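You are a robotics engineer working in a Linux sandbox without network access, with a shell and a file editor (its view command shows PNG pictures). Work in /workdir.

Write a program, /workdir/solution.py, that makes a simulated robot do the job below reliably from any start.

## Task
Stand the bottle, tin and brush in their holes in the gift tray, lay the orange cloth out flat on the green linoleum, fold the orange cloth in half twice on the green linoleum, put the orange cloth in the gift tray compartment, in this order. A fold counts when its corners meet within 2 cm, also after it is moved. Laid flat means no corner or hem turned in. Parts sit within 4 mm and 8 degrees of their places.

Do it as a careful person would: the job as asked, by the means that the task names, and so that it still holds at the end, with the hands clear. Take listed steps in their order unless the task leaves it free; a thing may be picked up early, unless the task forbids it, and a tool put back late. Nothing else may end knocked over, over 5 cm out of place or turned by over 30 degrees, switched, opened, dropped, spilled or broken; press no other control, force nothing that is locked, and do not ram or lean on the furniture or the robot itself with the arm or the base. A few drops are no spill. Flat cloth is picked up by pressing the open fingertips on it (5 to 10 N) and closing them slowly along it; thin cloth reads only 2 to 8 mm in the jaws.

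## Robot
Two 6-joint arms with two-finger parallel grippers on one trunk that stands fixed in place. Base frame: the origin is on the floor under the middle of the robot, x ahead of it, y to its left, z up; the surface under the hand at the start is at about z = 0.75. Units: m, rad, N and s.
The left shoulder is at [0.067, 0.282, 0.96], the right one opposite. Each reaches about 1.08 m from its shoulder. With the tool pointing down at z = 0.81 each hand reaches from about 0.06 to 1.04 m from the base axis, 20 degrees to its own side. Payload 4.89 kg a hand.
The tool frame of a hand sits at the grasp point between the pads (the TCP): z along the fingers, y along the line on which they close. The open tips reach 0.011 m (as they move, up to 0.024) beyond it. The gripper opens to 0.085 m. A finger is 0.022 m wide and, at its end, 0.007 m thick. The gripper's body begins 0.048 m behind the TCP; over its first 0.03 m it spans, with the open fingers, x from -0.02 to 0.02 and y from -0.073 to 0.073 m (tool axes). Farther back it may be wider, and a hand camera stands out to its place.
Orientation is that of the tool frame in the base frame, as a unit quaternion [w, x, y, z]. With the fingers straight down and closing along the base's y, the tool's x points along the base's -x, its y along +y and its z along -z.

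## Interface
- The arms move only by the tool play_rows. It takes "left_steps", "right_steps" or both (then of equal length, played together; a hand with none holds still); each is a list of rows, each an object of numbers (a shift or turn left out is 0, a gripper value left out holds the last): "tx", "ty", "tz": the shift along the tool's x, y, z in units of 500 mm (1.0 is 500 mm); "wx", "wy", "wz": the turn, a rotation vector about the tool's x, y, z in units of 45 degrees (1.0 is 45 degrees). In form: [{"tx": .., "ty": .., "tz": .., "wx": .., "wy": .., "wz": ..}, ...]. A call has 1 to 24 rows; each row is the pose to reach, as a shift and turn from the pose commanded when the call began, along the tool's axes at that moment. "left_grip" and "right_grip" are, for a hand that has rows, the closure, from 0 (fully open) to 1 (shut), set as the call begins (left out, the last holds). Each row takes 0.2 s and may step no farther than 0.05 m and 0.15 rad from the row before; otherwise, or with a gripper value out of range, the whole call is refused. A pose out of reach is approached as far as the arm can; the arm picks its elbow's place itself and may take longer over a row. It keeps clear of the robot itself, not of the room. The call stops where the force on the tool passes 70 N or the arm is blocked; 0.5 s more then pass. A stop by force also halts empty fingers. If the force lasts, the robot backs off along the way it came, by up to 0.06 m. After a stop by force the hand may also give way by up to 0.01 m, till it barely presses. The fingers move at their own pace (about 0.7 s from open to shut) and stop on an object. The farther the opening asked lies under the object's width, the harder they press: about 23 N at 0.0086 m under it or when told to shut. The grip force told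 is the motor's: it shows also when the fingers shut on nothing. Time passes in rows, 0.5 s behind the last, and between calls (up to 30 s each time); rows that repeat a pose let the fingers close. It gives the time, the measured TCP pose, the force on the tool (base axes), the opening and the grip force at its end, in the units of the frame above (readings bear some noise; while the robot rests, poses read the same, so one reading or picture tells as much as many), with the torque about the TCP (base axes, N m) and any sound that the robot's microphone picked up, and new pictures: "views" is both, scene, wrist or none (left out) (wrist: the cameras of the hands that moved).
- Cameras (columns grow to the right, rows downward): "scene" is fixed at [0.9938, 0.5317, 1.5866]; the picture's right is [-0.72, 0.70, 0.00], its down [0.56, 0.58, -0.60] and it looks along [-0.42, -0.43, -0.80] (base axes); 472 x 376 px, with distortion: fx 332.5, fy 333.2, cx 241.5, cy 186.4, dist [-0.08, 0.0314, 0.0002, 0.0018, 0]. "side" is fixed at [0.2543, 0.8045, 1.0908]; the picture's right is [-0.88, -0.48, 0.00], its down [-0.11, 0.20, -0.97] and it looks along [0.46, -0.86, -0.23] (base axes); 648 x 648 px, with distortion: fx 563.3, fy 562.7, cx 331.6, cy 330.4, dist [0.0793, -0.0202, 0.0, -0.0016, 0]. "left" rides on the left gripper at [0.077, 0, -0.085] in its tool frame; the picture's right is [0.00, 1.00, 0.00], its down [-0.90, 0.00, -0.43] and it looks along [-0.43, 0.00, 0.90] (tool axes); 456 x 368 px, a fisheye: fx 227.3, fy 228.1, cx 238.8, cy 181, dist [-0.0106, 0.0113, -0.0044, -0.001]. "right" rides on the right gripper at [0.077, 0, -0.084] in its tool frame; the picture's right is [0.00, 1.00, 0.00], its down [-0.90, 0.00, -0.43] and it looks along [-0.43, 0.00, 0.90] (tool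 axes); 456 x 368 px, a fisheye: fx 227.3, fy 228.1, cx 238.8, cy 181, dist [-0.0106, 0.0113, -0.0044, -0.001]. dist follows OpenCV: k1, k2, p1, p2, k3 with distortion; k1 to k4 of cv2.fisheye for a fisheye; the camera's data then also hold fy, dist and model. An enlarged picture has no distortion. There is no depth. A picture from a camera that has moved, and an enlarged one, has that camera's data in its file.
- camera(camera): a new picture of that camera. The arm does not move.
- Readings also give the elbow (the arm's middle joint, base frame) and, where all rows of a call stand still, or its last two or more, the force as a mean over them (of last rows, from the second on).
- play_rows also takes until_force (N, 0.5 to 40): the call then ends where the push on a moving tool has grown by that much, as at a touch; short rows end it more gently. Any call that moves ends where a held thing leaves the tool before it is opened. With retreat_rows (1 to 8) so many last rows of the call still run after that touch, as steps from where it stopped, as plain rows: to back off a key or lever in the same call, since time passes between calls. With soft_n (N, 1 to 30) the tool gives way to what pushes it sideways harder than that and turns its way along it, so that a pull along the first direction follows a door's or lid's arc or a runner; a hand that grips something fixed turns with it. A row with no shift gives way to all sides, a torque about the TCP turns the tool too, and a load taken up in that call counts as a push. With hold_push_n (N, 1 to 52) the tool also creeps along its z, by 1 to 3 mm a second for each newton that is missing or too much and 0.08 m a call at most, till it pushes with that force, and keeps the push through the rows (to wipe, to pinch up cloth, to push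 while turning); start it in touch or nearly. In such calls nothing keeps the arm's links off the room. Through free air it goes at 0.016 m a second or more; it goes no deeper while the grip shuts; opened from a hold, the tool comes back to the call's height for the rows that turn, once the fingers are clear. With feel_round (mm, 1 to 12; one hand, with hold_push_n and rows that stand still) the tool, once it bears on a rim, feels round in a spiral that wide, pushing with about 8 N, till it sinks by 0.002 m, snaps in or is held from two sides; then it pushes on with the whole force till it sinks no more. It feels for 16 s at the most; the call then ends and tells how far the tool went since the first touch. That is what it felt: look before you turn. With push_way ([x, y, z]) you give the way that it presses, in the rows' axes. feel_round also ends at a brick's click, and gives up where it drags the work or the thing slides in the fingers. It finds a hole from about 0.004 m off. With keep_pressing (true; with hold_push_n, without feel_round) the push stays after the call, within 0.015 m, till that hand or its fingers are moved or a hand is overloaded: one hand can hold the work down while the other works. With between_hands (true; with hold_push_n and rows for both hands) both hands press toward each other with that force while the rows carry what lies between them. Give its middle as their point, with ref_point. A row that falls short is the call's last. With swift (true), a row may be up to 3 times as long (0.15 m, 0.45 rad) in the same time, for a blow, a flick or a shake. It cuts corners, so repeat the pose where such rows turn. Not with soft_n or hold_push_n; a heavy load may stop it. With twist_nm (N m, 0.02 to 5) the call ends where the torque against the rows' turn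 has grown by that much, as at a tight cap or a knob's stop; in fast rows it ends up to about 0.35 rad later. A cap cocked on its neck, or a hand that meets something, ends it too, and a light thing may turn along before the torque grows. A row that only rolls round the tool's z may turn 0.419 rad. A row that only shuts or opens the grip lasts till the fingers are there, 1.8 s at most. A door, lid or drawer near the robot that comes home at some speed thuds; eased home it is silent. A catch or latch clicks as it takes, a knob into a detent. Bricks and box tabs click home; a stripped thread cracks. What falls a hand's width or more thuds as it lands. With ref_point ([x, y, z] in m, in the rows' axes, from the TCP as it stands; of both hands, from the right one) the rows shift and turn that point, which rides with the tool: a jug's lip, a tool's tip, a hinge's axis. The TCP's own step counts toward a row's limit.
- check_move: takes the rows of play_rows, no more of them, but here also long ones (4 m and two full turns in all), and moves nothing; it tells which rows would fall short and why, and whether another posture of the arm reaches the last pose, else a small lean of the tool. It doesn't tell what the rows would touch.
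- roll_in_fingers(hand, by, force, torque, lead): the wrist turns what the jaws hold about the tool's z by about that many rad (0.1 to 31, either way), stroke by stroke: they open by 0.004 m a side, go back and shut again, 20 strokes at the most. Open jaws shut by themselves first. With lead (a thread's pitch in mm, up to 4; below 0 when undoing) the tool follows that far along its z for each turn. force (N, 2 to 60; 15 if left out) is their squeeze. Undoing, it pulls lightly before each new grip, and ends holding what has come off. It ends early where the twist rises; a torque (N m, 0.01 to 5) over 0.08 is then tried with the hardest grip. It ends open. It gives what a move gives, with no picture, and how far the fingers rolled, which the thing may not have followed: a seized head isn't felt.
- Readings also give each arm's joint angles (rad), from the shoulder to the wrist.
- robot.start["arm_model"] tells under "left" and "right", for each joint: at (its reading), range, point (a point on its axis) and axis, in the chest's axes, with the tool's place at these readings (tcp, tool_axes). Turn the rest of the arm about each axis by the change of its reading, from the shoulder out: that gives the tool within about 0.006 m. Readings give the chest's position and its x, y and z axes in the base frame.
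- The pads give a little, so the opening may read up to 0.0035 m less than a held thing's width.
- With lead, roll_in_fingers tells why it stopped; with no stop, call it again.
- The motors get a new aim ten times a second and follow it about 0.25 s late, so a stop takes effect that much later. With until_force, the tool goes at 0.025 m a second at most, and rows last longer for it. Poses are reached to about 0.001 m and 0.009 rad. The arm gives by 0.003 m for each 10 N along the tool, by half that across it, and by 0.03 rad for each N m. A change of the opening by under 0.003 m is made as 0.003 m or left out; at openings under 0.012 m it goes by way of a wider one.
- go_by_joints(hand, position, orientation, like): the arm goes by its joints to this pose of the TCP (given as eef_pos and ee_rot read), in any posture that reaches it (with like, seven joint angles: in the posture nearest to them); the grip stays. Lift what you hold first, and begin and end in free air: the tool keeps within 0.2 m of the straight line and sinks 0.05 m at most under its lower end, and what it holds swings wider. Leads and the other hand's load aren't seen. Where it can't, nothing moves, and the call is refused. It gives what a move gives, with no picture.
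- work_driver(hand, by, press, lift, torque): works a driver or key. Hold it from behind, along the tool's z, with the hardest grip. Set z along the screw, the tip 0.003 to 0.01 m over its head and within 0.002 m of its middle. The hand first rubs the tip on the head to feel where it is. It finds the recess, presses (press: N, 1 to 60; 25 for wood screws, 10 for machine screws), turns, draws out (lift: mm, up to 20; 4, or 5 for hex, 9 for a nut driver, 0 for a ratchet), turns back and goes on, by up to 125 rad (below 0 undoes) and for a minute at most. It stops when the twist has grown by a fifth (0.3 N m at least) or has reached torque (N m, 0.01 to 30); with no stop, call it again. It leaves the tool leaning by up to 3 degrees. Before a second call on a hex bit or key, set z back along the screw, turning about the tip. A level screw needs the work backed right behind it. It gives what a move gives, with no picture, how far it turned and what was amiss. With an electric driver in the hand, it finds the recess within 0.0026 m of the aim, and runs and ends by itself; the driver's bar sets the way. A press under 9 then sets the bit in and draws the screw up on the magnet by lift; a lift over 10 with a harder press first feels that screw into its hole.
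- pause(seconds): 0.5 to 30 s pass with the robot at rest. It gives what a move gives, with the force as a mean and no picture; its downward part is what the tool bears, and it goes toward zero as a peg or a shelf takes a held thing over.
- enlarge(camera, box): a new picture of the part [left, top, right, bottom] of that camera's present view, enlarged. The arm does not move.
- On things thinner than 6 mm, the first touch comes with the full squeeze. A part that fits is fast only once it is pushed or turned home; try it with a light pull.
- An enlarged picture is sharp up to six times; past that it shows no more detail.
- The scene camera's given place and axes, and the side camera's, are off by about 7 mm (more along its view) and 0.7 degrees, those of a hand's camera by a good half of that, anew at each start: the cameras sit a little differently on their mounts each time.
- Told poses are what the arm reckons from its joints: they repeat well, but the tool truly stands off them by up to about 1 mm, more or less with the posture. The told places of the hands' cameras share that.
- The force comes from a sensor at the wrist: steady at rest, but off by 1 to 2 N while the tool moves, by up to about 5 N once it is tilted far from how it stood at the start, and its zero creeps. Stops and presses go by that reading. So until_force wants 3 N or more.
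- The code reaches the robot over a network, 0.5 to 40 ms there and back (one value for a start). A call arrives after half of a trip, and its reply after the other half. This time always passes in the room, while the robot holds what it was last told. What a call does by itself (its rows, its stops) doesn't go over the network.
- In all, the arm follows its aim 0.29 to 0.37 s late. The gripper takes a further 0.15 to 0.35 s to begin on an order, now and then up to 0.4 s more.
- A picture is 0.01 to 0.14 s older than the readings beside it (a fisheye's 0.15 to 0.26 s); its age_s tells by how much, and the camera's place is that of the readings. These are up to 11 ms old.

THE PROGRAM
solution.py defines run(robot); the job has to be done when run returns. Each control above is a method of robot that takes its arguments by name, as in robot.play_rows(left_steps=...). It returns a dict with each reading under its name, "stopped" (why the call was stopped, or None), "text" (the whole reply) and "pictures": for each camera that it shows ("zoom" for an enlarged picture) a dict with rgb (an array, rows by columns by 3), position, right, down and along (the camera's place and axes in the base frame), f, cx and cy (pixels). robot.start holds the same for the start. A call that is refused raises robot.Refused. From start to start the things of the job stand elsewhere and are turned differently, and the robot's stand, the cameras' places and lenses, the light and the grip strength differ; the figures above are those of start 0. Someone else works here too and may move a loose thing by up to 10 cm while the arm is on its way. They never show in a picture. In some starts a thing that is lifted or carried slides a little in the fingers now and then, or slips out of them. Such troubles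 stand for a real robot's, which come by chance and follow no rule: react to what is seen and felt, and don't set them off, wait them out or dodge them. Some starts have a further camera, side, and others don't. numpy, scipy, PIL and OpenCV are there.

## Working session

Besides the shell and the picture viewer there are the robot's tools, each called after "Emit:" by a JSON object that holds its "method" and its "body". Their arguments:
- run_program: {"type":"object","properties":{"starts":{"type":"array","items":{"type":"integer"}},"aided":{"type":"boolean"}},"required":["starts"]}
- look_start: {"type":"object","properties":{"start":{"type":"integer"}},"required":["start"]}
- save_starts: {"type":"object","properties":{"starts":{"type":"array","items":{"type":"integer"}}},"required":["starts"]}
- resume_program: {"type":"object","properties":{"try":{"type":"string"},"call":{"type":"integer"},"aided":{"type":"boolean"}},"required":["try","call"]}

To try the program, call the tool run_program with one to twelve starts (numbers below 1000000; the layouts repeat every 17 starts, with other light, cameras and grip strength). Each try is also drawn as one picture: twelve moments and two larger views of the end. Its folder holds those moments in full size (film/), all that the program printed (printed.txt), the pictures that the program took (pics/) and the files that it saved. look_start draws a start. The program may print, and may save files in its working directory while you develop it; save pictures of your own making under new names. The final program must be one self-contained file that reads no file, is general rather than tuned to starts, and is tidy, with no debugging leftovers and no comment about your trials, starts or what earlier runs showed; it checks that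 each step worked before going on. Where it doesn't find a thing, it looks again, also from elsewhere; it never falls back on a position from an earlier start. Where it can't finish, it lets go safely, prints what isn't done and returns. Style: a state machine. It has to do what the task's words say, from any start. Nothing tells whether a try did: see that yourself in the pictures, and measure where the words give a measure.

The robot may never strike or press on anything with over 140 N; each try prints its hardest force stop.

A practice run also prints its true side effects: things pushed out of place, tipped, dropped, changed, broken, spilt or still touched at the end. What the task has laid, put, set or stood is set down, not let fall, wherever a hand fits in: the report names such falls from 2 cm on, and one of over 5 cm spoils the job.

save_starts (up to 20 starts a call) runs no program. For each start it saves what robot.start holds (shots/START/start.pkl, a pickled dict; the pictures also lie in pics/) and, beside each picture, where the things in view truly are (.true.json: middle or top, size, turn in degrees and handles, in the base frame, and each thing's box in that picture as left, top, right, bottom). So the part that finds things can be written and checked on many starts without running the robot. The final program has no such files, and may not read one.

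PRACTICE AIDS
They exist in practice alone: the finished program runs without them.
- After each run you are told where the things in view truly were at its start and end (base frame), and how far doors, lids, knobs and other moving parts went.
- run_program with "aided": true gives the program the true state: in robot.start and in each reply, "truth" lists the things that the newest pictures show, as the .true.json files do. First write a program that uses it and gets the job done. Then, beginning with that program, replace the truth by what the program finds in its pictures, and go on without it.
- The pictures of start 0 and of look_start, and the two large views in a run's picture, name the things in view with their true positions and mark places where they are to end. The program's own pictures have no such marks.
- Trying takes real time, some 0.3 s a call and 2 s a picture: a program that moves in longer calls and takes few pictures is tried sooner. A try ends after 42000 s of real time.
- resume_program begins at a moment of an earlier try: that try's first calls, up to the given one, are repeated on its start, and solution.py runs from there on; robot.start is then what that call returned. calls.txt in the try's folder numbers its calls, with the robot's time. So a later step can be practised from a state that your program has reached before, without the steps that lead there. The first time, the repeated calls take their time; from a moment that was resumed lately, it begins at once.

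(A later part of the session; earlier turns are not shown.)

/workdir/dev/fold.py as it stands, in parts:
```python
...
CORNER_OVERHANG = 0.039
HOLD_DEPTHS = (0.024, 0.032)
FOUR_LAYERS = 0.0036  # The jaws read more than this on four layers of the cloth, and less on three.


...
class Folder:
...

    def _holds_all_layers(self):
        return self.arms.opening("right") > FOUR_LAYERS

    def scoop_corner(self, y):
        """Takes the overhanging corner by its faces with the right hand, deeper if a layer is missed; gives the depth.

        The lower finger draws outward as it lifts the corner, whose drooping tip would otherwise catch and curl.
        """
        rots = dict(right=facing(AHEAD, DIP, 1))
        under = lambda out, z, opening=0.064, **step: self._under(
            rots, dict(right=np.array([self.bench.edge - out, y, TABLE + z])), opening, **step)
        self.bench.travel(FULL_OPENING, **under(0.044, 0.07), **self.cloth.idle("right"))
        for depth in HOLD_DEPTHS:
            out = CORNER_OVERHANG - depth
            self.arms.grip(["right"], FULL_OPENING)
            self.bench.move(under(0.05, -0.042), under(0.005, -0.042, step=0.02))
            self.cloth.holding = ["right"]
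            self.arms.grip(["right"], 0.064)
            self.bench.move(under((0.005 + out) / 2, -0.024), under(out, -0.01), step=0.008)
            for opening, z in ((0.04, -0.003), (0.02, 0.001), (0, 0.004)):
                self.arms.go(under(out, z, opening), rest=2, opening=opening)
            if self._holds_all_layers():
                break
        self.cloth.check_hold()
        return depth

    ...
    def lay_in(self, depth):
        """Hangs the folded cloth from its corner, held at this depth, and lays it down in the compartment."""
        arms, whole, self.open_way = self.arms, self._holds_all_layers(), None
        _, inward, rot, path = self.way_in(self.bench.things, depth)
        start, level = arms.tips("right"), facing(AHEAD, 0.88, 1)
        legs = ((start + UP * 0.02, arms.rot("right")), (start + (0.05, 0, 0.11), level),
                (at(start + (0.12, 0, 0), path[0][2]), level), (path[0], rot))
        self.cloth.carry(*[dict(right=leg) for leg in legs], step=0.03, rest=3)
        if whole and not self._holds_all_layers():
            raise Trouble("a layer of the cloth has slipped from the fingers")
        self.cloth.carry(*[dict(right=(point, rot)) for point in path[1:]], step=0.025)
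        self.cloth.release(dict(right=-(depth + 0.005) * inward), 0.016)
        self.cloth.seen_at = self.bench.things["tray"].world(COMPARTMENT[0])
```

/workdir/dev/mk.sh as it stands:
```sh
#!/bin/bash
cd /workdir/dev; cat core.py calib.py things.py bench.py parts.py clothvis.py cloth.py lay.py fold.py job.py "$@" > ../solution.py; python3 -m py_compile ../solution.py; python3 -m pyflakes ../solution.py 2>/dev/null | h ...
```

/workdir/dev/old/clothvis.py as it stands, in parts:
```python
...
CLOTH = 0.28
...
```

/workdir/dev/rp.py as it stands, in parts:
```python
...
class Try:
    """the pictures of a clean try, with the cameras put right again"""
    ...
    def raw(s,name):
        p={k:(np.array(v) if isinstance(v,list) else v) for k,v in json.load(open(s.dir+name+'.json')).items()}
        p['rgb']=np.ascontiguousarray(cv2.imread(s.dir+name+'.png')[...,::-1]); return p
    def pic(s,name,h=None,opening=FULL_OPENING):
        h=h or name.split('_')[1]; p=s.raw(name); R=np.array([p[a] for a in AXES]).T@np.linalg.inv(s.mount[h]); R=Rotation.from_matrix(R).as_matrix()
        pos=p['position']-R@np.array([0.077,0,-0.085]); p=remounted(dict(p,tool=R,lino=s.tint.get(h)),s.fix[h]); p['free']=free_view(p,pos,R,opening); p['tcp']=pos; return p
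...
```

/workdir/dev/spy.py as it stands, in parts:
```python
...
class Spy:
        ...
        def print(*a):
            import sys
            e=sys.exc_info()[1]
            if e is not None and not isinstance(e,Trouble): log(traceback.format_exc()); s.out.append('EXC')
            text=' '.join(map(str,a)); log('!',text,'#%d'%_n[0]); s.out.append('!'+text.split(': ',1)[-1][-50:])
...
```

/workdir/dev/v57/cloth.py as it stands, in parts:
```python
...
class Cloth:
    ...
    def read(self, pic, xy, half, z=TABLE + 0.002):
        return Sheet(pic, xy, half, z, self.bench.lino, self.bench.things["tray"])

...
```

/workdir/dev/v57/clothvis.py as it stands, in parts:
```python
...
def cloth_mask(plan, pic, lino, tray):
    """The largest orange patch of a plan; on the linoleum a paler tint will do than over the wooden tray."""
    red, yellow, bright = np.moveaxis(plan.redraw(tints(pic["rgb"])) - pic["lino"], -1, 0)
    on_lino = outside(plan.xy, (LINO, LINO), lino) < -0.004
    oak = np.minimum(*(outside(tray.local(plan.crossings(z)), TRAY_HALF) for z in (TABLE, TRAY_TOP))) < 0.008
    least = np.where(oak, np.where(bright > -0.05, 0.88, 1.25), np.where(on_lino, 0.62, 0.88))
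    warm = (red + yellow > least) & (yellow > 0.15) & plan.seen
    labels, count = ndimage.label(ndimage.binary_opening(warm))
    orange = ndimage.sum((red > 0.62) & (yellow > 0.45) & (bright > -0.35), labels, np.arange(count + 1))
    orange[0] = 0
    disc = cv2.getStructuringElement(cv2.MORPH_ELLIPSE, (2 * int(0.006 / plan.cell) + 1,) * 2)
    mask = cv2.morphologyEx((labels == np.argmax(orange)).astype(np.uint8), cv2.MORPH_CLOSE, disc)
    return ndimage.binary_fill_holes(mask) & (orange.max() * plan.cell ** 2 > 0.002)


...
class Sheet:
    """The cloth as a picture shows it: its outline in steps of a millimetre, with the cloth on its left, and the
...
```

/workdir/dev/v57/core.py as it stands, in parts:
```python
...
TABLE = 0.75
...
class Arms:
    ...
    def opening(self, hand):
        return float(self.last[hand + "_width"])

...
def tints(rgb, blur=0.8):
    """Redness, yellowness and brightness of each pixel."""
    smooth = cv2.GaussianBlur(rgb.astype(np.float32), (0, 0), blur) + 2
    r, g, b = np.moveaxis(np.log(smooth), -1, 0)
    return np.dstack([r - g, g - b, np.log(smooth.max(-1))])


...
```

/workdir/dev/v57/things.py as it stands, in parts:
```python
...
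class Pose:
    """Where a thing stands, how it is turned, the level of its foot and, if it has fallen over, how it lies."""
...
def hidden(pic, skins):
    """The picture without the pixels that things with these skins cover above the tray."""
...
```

View /workdir/dev/m.png

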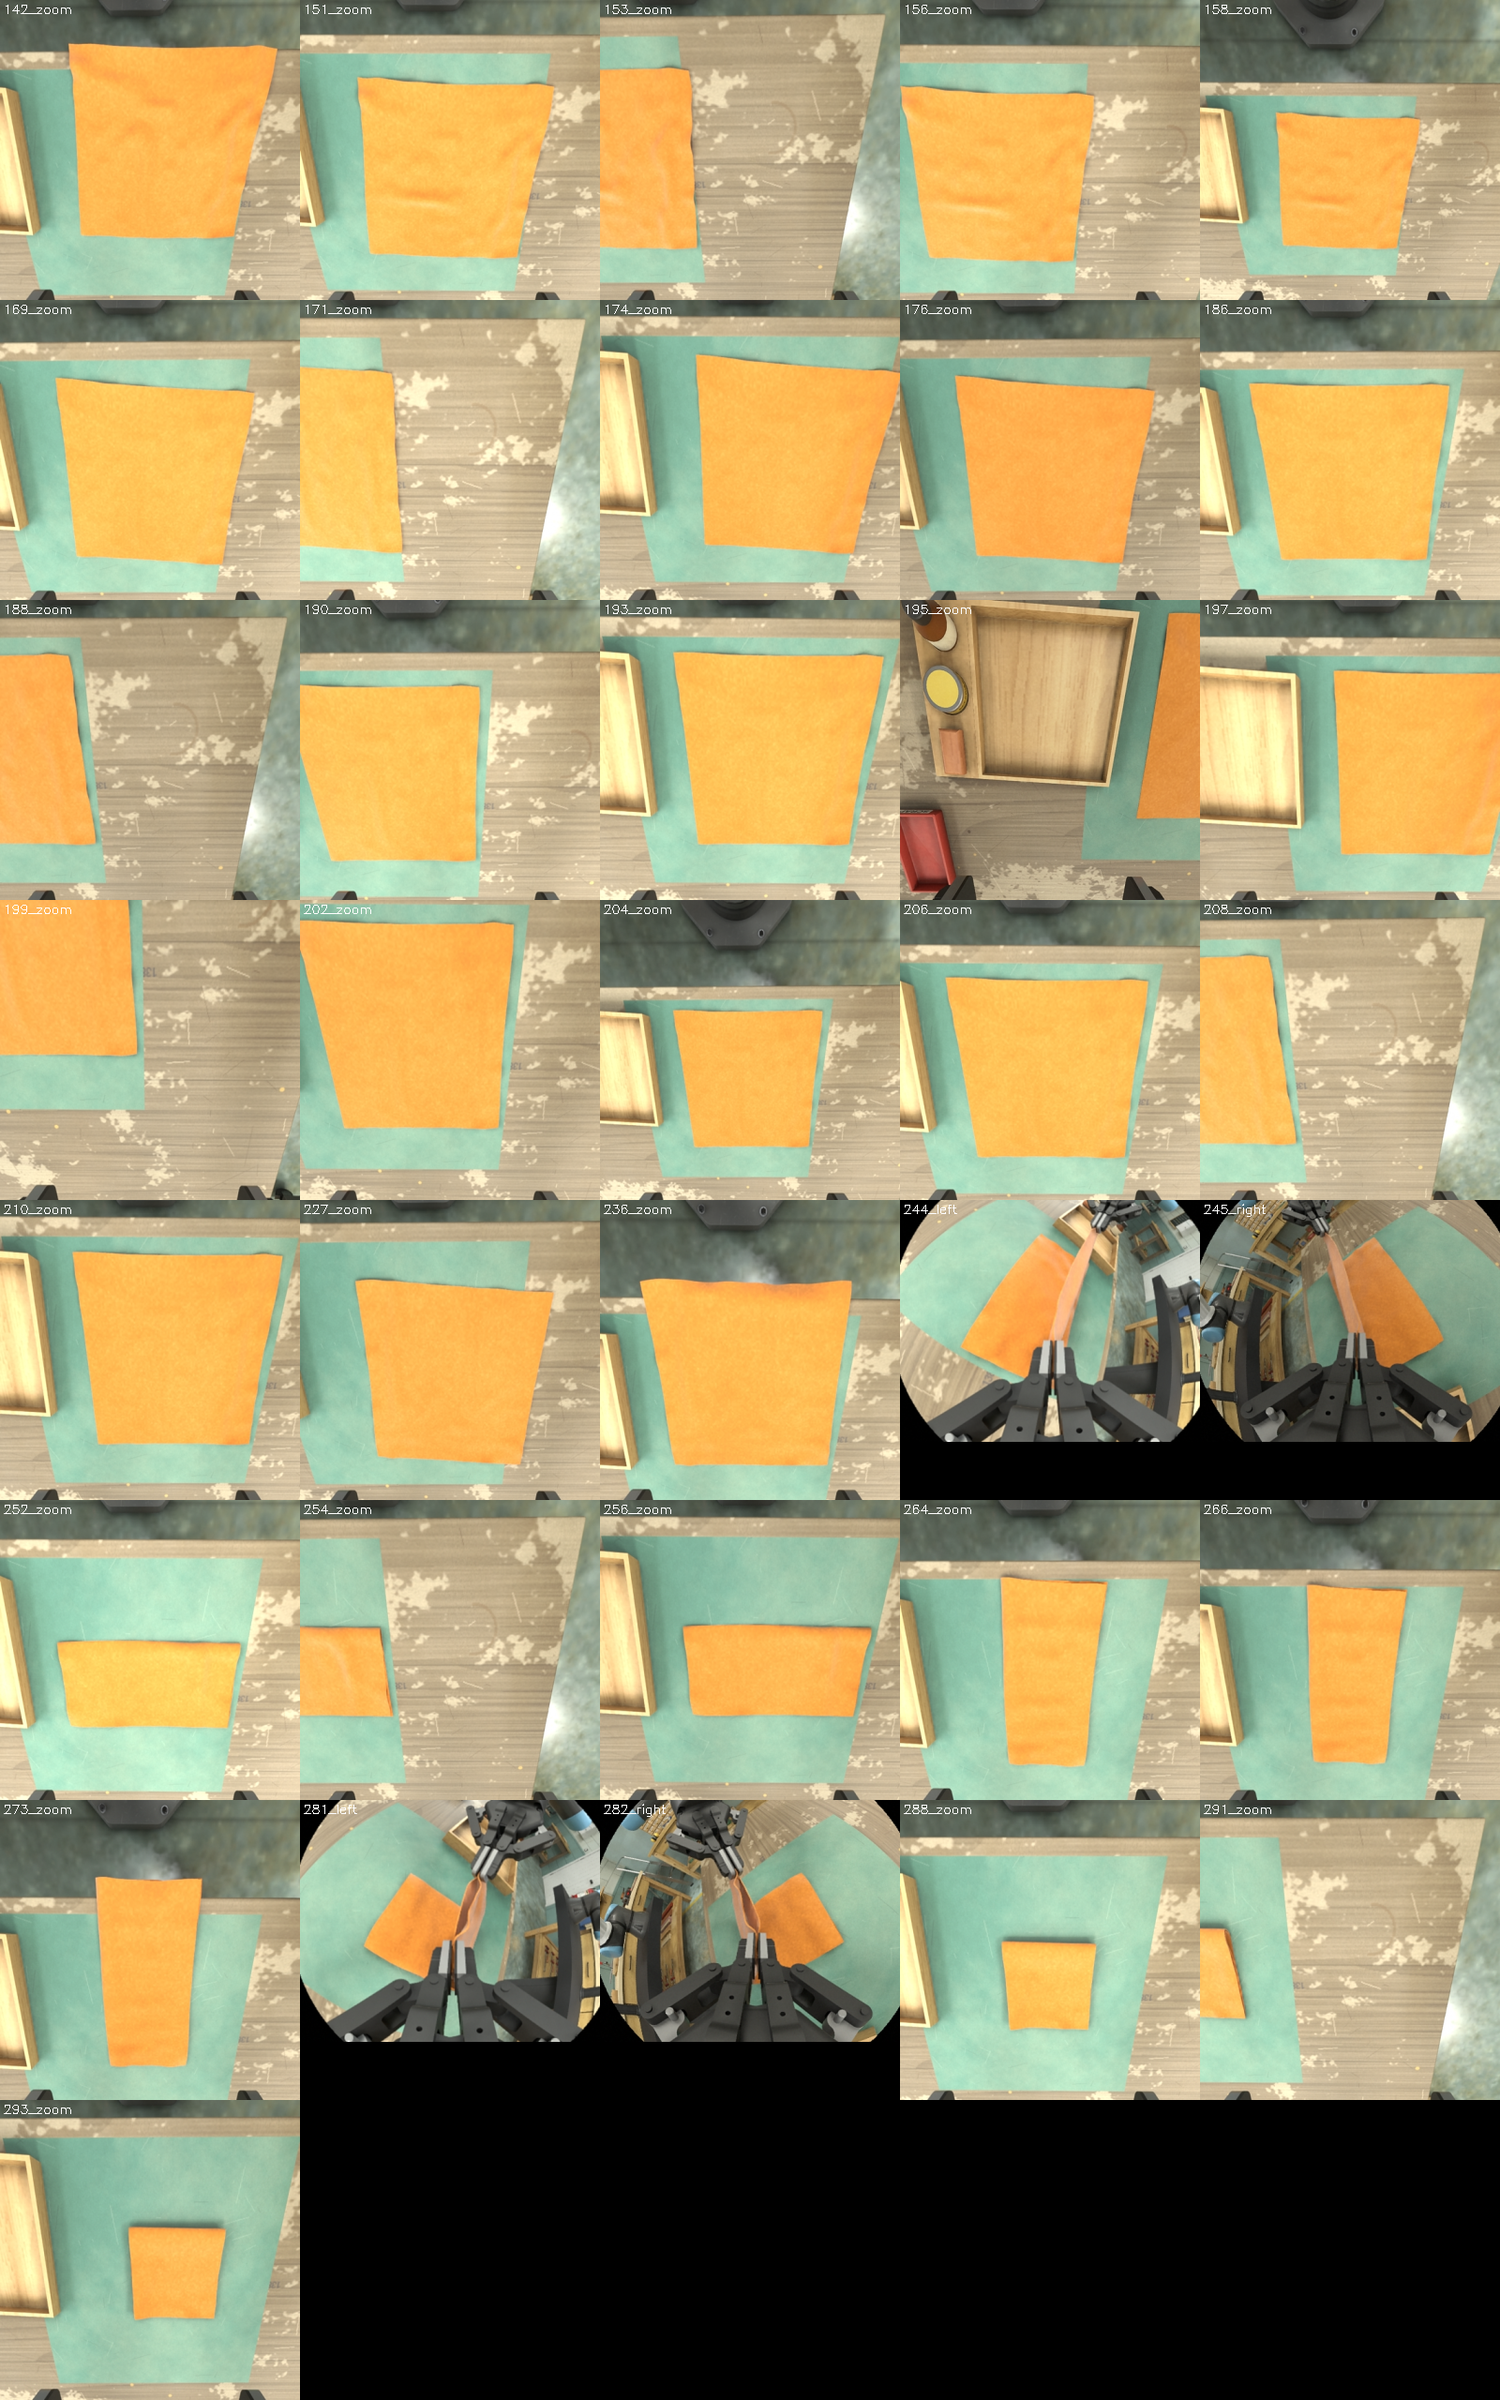

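```bash
cd /workdir/dev; export PYTHONPATH=$PYTHONPATH:/workdir/dev:/workdir; grep -n "def tints" -A12 core.py calib.py things.py | head -40; grep -n "def lino_tint" -A12 core.py calib.py things.py | head -30; cat > t65.py <<'E'
from rp import *
T=Try('057','154'); print(T.tint)
for n,h,pts in (('142','left',[(.5,.5)]),('151','left',[(.5,.5)]),('169','left',[(.5,.5),(.03,.5)]),('171','left',[(.1,.5),(.7,.5)]),('176','left',[(.5,.5)]),('186','left',[(.5,.5)]),('190','left',[(.3,.5)]),('193','left',[(.5,.5),(.05,.5)]),('197','left',[(.7,.5),(.15,.5)]),('195','right',[(.95,.5),(.45,.3),(.14,.3),(.17,.5),(.1,.85)]),('252','left',[(.5,.6)]),('264','left',[(.5,.6)]),('288','left',[(.5,.6)])):
    p=T.raw(n+'_zoom'); t=tints(p['rgb'])-T.tint[h]; H,W=t.shape[:2]
    for x,y in pts:
        sl=np.s_[int(y*H)-6:int(y*H)+6,int(x*W)-6:int(x*W)+6]; print(n,(x,y),p['rgb'][sl].mean((0,1)).round(),t[sl].mean((0,1)))
E
python3 t65.py
```

```text
core.py:309:def tints(rgb, blur=0.8):
core.py-310-    """Redness, yellowness and brightness of each pixel."""
core.py-311-    smooth = cv2.GaussianBlur(rgb.astype(np.float32), (0, 0), blur) + 2
core.py-312-    r, g, b = np.moveaxis(np.log(smooth), -1, 0)
core.py-313-    return np.dstack([r - g, g - b, np.log(smooth.max(-1))])
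core.py-314-
core.py-315-
core.py-316-def free_view(pic, pos, rot, opening):
core.py-317-    """The pixels of a hand's picture that its own gripper does not cover."""
core.py-318-    free = np.ones(pic["rgb"].shape[:2], np.uint8)
core.py-319-    for box in gripper_boxes(opening):
core.py-320-        grid = lattice(np.array(box) + [-0.002, 0.002])
core.py-321-        for side in (1, -1):
things.py:195:def lino_tint(pic, centre, half):
things.py-196-    """The tints of the largest evenly green patch on the table."""
things.py-197-    plan = Plan(pic, centre, half, TABLE, 0.004)
things.py-198-    tint = plan.redraw(tints(pic["rgb"]))
things.py-199-    green = np.clip(0.1 - tint[..., 0], 0, 0.4) * (tint[..., 1] > -0.05) * plan.seen
things.py-200-    row, col = np.unravel_index(np.argmax(cv2.blur(green.astype(np.float32), (25, 25))), green.shape)
things.py-201-    patch = tint[max(row - 12, 0):row + 13, max(col - 12, 0):col + 13].reshape(-1, 3)
things.py-202-    return np.median(patch, 0)
things.py-203-
things.py-204-
things.py-205-# The room that a thing takes up: (size, middle, height).
things.py-206-SOLIDS = {
things.py-207-    "bottle": [(0.0175, (0, 0), 0.072), (0.011, (0, 0), 0.089)],
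{'left': array([-0.267,  0.147,  5.407], dtype=float32), 'right': array([-0.302,  0.154,  5.082], dtype=float32)}
142 (0.5, 0.5) [254. 184.  82.] [0.589 0.649 0.14 ]
151 (0.5, 0.5) [254. 202.  95.] [0.498 0.597 0.14 ]
169 (0.5, 0.5) [254. 204.  95.] [0.487 0.609 0.14 ]
169 (0.03, 0.5) [184. 149.  94.] [ 0.47   0.313 -0.184]
171 (0.1, 0.5) [255. 205. 102.] [0.484 0.543 0.14 ]
171 (0.7, 0.5) [225. 205. 166.] [0.36  0.062 0.017]
176 (0.5, 0.5) [255. 180.  83.] [0.61  0.616 0.141]
186 (0.5, 0.5) [254. 201.  93.] [0.501 0.612 0.14 ]
190 (0.3, 0.5) [255. 201.  93.] [0.501 0.614 0.14 ]
193 (0.5, 0.5) [254. 199.  91.] [0.509 0.622 0.14 ]
193 (0.05, 0.5) [254. 247. 175.] [0.295 0.196 0.14 ]
197 (0.7, 0.5) [254. 190.  86.] [0.556 0.639 0.14 ]
197 (0.15, 0.5) [255. 255. 186.] [0.268 0.163 0.141]
195 (0.95, 0.5) [226. 147.  68.] [0.73  0.605 0.347]
195 (0.45, 0.3) [216. 179. 125.] [0.484 0.207 0.301]
195 (0.14, 0.3) [230. 203.  97.] [0.423 0.58  0.363]
195 (0.17, 0.5) [204. 141.  98.] [0.669 0.203 0.246]
195 (0.1, 0.85) [192.  94.  81.] [ 1.008 -0.013  0.183]
252 (0.5, 0.6) [255. 213.  97.] [0.445 0.622 0.14 ]
264 (0.5, 0.6) [255. 193.  86.] [0.542 0.644 0.141]
288 (0.5, 0.6) [254. 202.  93.] [0.495 0.616 0.14 ]
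```

```bash
cd /workdir/dev; export PYTHONPATH=$PYTHONPATH:/workdir/dev:/workdir; python3 - <<'E'
s=open('clothvis.py').read()
s=s.replace('''    orange = ndimage.sum((red > 0.62) & (yellow > 0.45) & (bright > -0.35), labels, np.arange(count + 1))
''','''    reddish = red > np.where(bright + pic["lino"][2] > np.log(250), 0.33, 0.62)  # Overexposed, orange looks yellow.
    orange = ndimage.sum(reddish & (yellow > 0.45) & (bright > -0.35), labels, np.arange(count + 1))
''')
open('clothvis.py','w').write(s)
E
cat > t66.py <<'E'
from rp import *
T=Try('057','154')
for n in ('142','151','169','171','176','186','190','193','197','204','206','252','264','288'):
    p=T.pic(n+'_zoom','left'); z=TABLE+.002; xy=(p['position']+p['along']*(z-p['position'][2])/p['along'][2])[:2]
    try:
        s=Sheet(p,xy,0.22,z,T.lino,Pose((0.8,-0.6),0)); print(n,'%.3f'%(s.area/CLOTH**2),(s.sides*1e3).round(),(s.cuts*1e3).round(),'%.1f'%(s.bulge*1e3),s.hidden.any())
    except NotSeen as e: print(n,e)
E
python3 t66.py; timeout 400 python3 t64.py 057 | cut -c1-60; awk 'length>120' clothvis.py; ./mk.sh xres.py xarm.py xs5.py
```

```text
142 0.727 [207. 271. 213. 265.] [2. 0. 5. 2.] 4.1 True
151 0.854 [242. 272. 250. 268.] [2. 1. 4. 1.] 3.5 True
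169 0.894 [248. 274. 264. 272.] [2. 1. 1. 1.] 2.7 True
171 0.411 [234. 133. 241. 138.] [9. 4. 4. 0.] 7.1 True
176 0.888 [246. 275. 262. 273.] [2. 2. 2. 0.] 2.7 True
186 0.894 [254. 274. 257. 274.] [0. 1. 2. 0.] 3.2 True
190 0.851 [252. 264. 256. 260.] [7. 0. 2. 0.] 4.7 True
193 0.780 [222. 274. 225. 272.] [0. 1. 2. 0.] 2.4 True
197 0.737 [240. 239. 240. 240.] [ 0.  2.  0. 12.] 9.4 True
204 0.745 [212. 274. 215. 271.] [0. 2. 3. 0.] 2.1 True
206 0.879 [250. 274. 253. 273.] [0. 1. 2. 1.] 3.2 True
252 0.487 [138. 278. 135. 275.] [2. 4. 1. 1.] 2.9 False
264 0.472 [268. 137. 271. 135.] [2. 3. 4. 2.] 3.1 True
288 0.251 [138. 139. 139. 140.] [1. 1. 1. 2.] 3.9 False
143 area 0.963 sides [140. 136. 140. 136.] cuts [17.5  4.5  
144 area 0.977 sides [134. 140. 135. 142.] cuts [0.6 1.6 3.7
145 area 0.979 sides [142. 135. 140. 135.] cuts [6.3 4.6 0.4
146 area 0.951 sides [136. 134. 137. 134.] cuts [1.6 1.4 3.3
147 area 1.010 sides [142. 134. 142. 140.] cuts [ 4.2  2.4  
148 area 0.946 sides [133. 136. 135. 135.] cuts [2.1 1.4 5.9
149 area 0.979 sides [136. 139. 135. 140.] cuts [3.2 1.9 3.8
150 area 0.951 sides [134. 137. 134. 137.] cuts [7.  1.8 1.5
151 area 0.974 sides [135. 139. 136. 138.] cuts [1.5 0.1 1.9
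152 area 0.959 sides [139. 136. 139. 135.] cuts [17.8  4.2  
153 area 0.952 sides [138. 135. 143. 134.] cuts [ 1.4  0.2 1
154 area 0.982 sides [138. 135. 140. 138.] cuts [2.9 2.4 2.6
```

Emit:
{"method": "resume_program", "body": {"try": "057_start147", "call": 398, "aided": true}}

```text
start 147: the program ran to its end; ended at 691 s after 44 calls; force stops 0; side effects: none; picture: runs/060_start147/film.png
truly, at the start (base frame, m): oak gift tray middle [0.821, -0.21, 0.765], turned 11.0 degrees; oil bottle middle [0.614, -0.441, 0.794], turned -101.0 degrees; beeswax tin middle [0.581, -0.224, 0.765], turned -125.0 degrees; wax brush middle [0.648, -0.333, 0.77], turned 178.0 degrees; orange cloth middle [0.68, 0.31, 0.766], its own corners [[0.617, 0.234, 0.751], [0.677, 0.29, 0.751], [0.69, 0.426, 0.751], [0.699, 0.245, 0.752]], 21% lying open; green linoleum top [0.74, 0.02, 0.75], turned -90.0 degrees; gift tray compartment top [0.814, -0.177, 0.755], turned 11.0 degrees; walnut finial middle [0.72, -0.58, 0.993], turned -90.0 degrees; crest rail middle [0.72, -0.64, 0.968], turned -90.0 degrees; chair spindle middle [0.72, -0.61, 0.904], turned -90.0 degrees; chair spindle middle [0.72, -0.64, 0.904], turned -90.0 degrees; walnut finial middle [0.72, -0.7, 0.993], turned -90.0 degrees; doll chair middle [0.67, -0.64, 0.871], turned -90.0 degrees; chair spindle middle [0.72, -0.67, 0.904], turned -90.0 degrees
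truly, at the end (base frame, m): oak gift tray middle [0.823, -0.209, 0.765], turned 11.0 degrees; oil bottle middle [0.773, -0.323, 0.802], turned -99.0 degrees; beeswax tin middle [0.834, -0.31, 0.783], turned -124.0 degrees; wax brush middle [0.906, -0.297, 0.782], turned -169.0 degrees; orange cloth middle [0.814, -0.173, 0.76], its own corners [[0.742, -0.122, 0.776], [0.744, -0.129, 0.768], [0.737, -0.125, 0.774], [0.744, -0.119, 0.772]], 26% lying open; green linoleum top [0.74, 0.02, 0.75], turned -90.0 degrees; gift tray compartment top [0.816, -0.177, 0.755], turned 11.0 degrees; scrap tray middle [0.91, -0.47, 0.765], turned -90.0 degrees
start z (-9,-33,-18,-17) all (36,27) w85.3
back z (3,-27,-6,-6) all (37,21) w50.5
     ['(-36,74,3)', '(-16,68,-27)', '(-35,68,-6)', '(-32,76,-6)']
check True 3.70
check z (14,7,12,12) all (17,15) w3.7 (4,0,-23) (-2,-2,-7) (-1,-1,-21) (7,-1,-20)
     ['(-37,74,14)', '(-23,68,7)', '(-36,69,12)', '(-35,77,12)']
check True 4.30
check z (18,8,14,15) all (21,18) w4.3 (3,1,-36) (-1,-3,-16) (-2,-2,-33) (7,-1,-33)
     ['(-41,73,18)', '(-23,69,8)', '(-39,68,14)', '(-39,77,15)']
0.032
check True 4.30
check z (18,8,14,15) all (21,18) w4.3 (3,1,-36) (-1,-3,-16) (-2,-2,-33) (7,-1,-33)
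     ['(-41,73,18)', '(-23,69,8)', '(-39,68,14)', '(-39,77,15)']
check True 4.30
check z (239,223,236,236) all (19,13) w4.3 (3,1,-34) (0,-2,-16) (0,-2,-32) (8,-1,-32)
     ['(375,-233,239)', '(381,-241,223)', '(372,-235,236)', '(377,-229,236)']
end z (26,18,24,22) all (11,10) w15.5 (3,-56,70) (-2,-57,79) (-2,-59,70) (6,-59,73)
     ['(211,-122,26)', '(213,-129,18)', '(206,-125,24)', '(213,-119,22)']
```

```bash
cd /workdir/dev; python3 - <<'E'
s=open('fold.py').read()
s=s.replace('''HOLD_DEPTHS = (0.024, 0.032)
FOUR_LAYERS = 0.0036  # The jaws read more than this on four layers of the cloth, and less on three.
''','''HOLD_DEPTHS = (0.025, 0.032)
THREE_LAYERS, FOUR_LAYERS = 0.0035, 0.0038  # What the jaws read at most on three layers, and at least on four.
''')
s=s.replace('''    def _holds_all_layers(self):
        return self.arms.opening("right") > FOUR_LAYERS

''','')
s=s.replace('''            if self._holds_all_layers():
''','''            if self.arms.opening("right") > FOUR_LAYERS:
''')
s=s.replace('''        arms, whole, self.open_way = self.arms, self._holds_all_layers(), None
''','''        arms, self.open_way = self.arms, None
        whole = arms.opening("right") > FOUR_LAYERS
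''')
s=s.replace("if whole and not self._holds_all_layers():",'if whole and arms.opening("right") < THREE_LAYERS:')
open('fold.py','w').write(s)
E
./mk.sh; grep -n "_holds_all\|_mm(\|truth\|open(\|pickle" ../solution.py | grep -v "is_open\|_open(" ; awk 'length>120' ../solution.py; sed -n '/def scoop_corner/,$p' fold.py; mkdir -p v61; cp core.py calib.py things.py bench.py parts.py clothvis.py cloth.py lay.py fold.py job.py ../solution.py v61/; md5sum ../solution.py; wc -l ../solution.py
```

```text
    def scoop_corner(self, y):
        """Takes the overhanging corner by its faces with the right hand, deeper if a layer is missed; gives the depth.

        The lower finger draws outward as it lifts the corner, whose drooping tip would otherwise catch and curl.
        """
        rots = dict(right=facing(AHEAD, DIP, 1))
        under = lambda out, z, opening=0.064, **step: self._under(
            rots, dict(right=np.array([self.bench.edge - out, y, TABLE + z])), opening, **step)
        self.bench.travel(FULL_OPENING, **under(0.044, 0.07), **self.cloth.idle("right"))
        for depth in HOLD_DEPTHS:
            out = CORNER_OVERHANG - depth
            self.arms.grip(["right"], FULL_OPENING)
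            self.bench.move(under(0.05, -0.042), under(0.005, -0.042, step=0.02))
            self.cloth.holding = ["right"]
            self.arms.grip(["right"], 0.064)
            self.bench.move(under((0.005 + out) / 2, -0.024), under(out, -0.01), step=0.008)
            for opening, z in ((0.04, -0.003), (0.02, 0.001), (0, 0.004)):
                self.arms.go(under(out, z, opening), rest=2, opening=opening)
            if self.arms.opening("right") > FOUR_LAYERS:
                break
        self.cloth.check_hold()
        return depth

    def way_in(self, things, depth=HOLD_DEPTHS[0]):
        """The roomiest way of laying the cloth, held at this depth by a corner, along a diagonal of the compartment:
        the room, the way from that corner inward, the hand's orientation and the path of its finger tips."""
        tray, length, ways = things["tray"], 2 * HALF_DIAGONAL - depth, []
        around = {name: pose for name, pose in things.items() if name not in ("tray", "stack")}
        slope = ((length + 0.02, length + 0.04), (length - 0.02, length - 0.005), (length * 0.4, length * 0.5),
                 (0, 0.016))
        for inward in way(tray.yaw + np.pi / 4 + np.arange(4) * np.pi / 2).T:
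            end = tray.world(COMPARTMENT[0]) + inward * (0.008 - HALF_DIAGONAL + depth)
            path = [at(end + inward * ahead, TRAY_FLOOR + z) for ahead, z in slope]
            for dip in (0.88, 1.05, 1.2) * bool(-1.5 < heading(inward) < 2):
                rot = facing(inward, dip, 1)
                room = min(self.bench.room("right", *by_tips(point, rot), 0.015, around)
                           for point in (*path, path[-1] + at(-depth * inward, 0.016)))
                ways.append((min(room, 0.012) + 0.002 * inward[0] - 0.01 * dip, len(ways), room, inward, rot, path))
        return max(ways)[2:]

    def lay_in(self, depth):
        """Hangs the folded cloth from its corner, held at this depth, and lays it down in the compartment."""
        arms, self.open_way = self.arms, None
        whole = arms.opening("right") > FOUR_LAYERS
        _, inward, rot, path = self.way_in(self.bench.things, depth)
        start, level = arms.tips("right"), facing(AHEAD, 0.88, 1)
        legs = ((start + UP * 0.02, arms.rot("right")), (start + (0.05, 0, 0.11), level),
                (at(start + (0.12, 0, 0), path[0][2]), level), (path[0], rot))
        self.cloth.carry(*[dict(right=leg) for leg in legs], step=0.03, rest=3)
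        if whole and arms.opening("right") < THREE_LAYERS:
            raise Trouble("a layer of the cloth has slipped from the fingers")
        self.cloth.carry(*[dict(right=(point, rot)) for point in path[1:]], step=0.025)
        self.cloth.release(dict(right=-(depth + 0.005) * inward), 0.016)
        self.cloth.seen_at = self.bench.things["tray"].world(COMPARTMENT[0])
2ec9bafa20db70f312c39985087bdf11  ../solution.py
2236 ../solution.py
```

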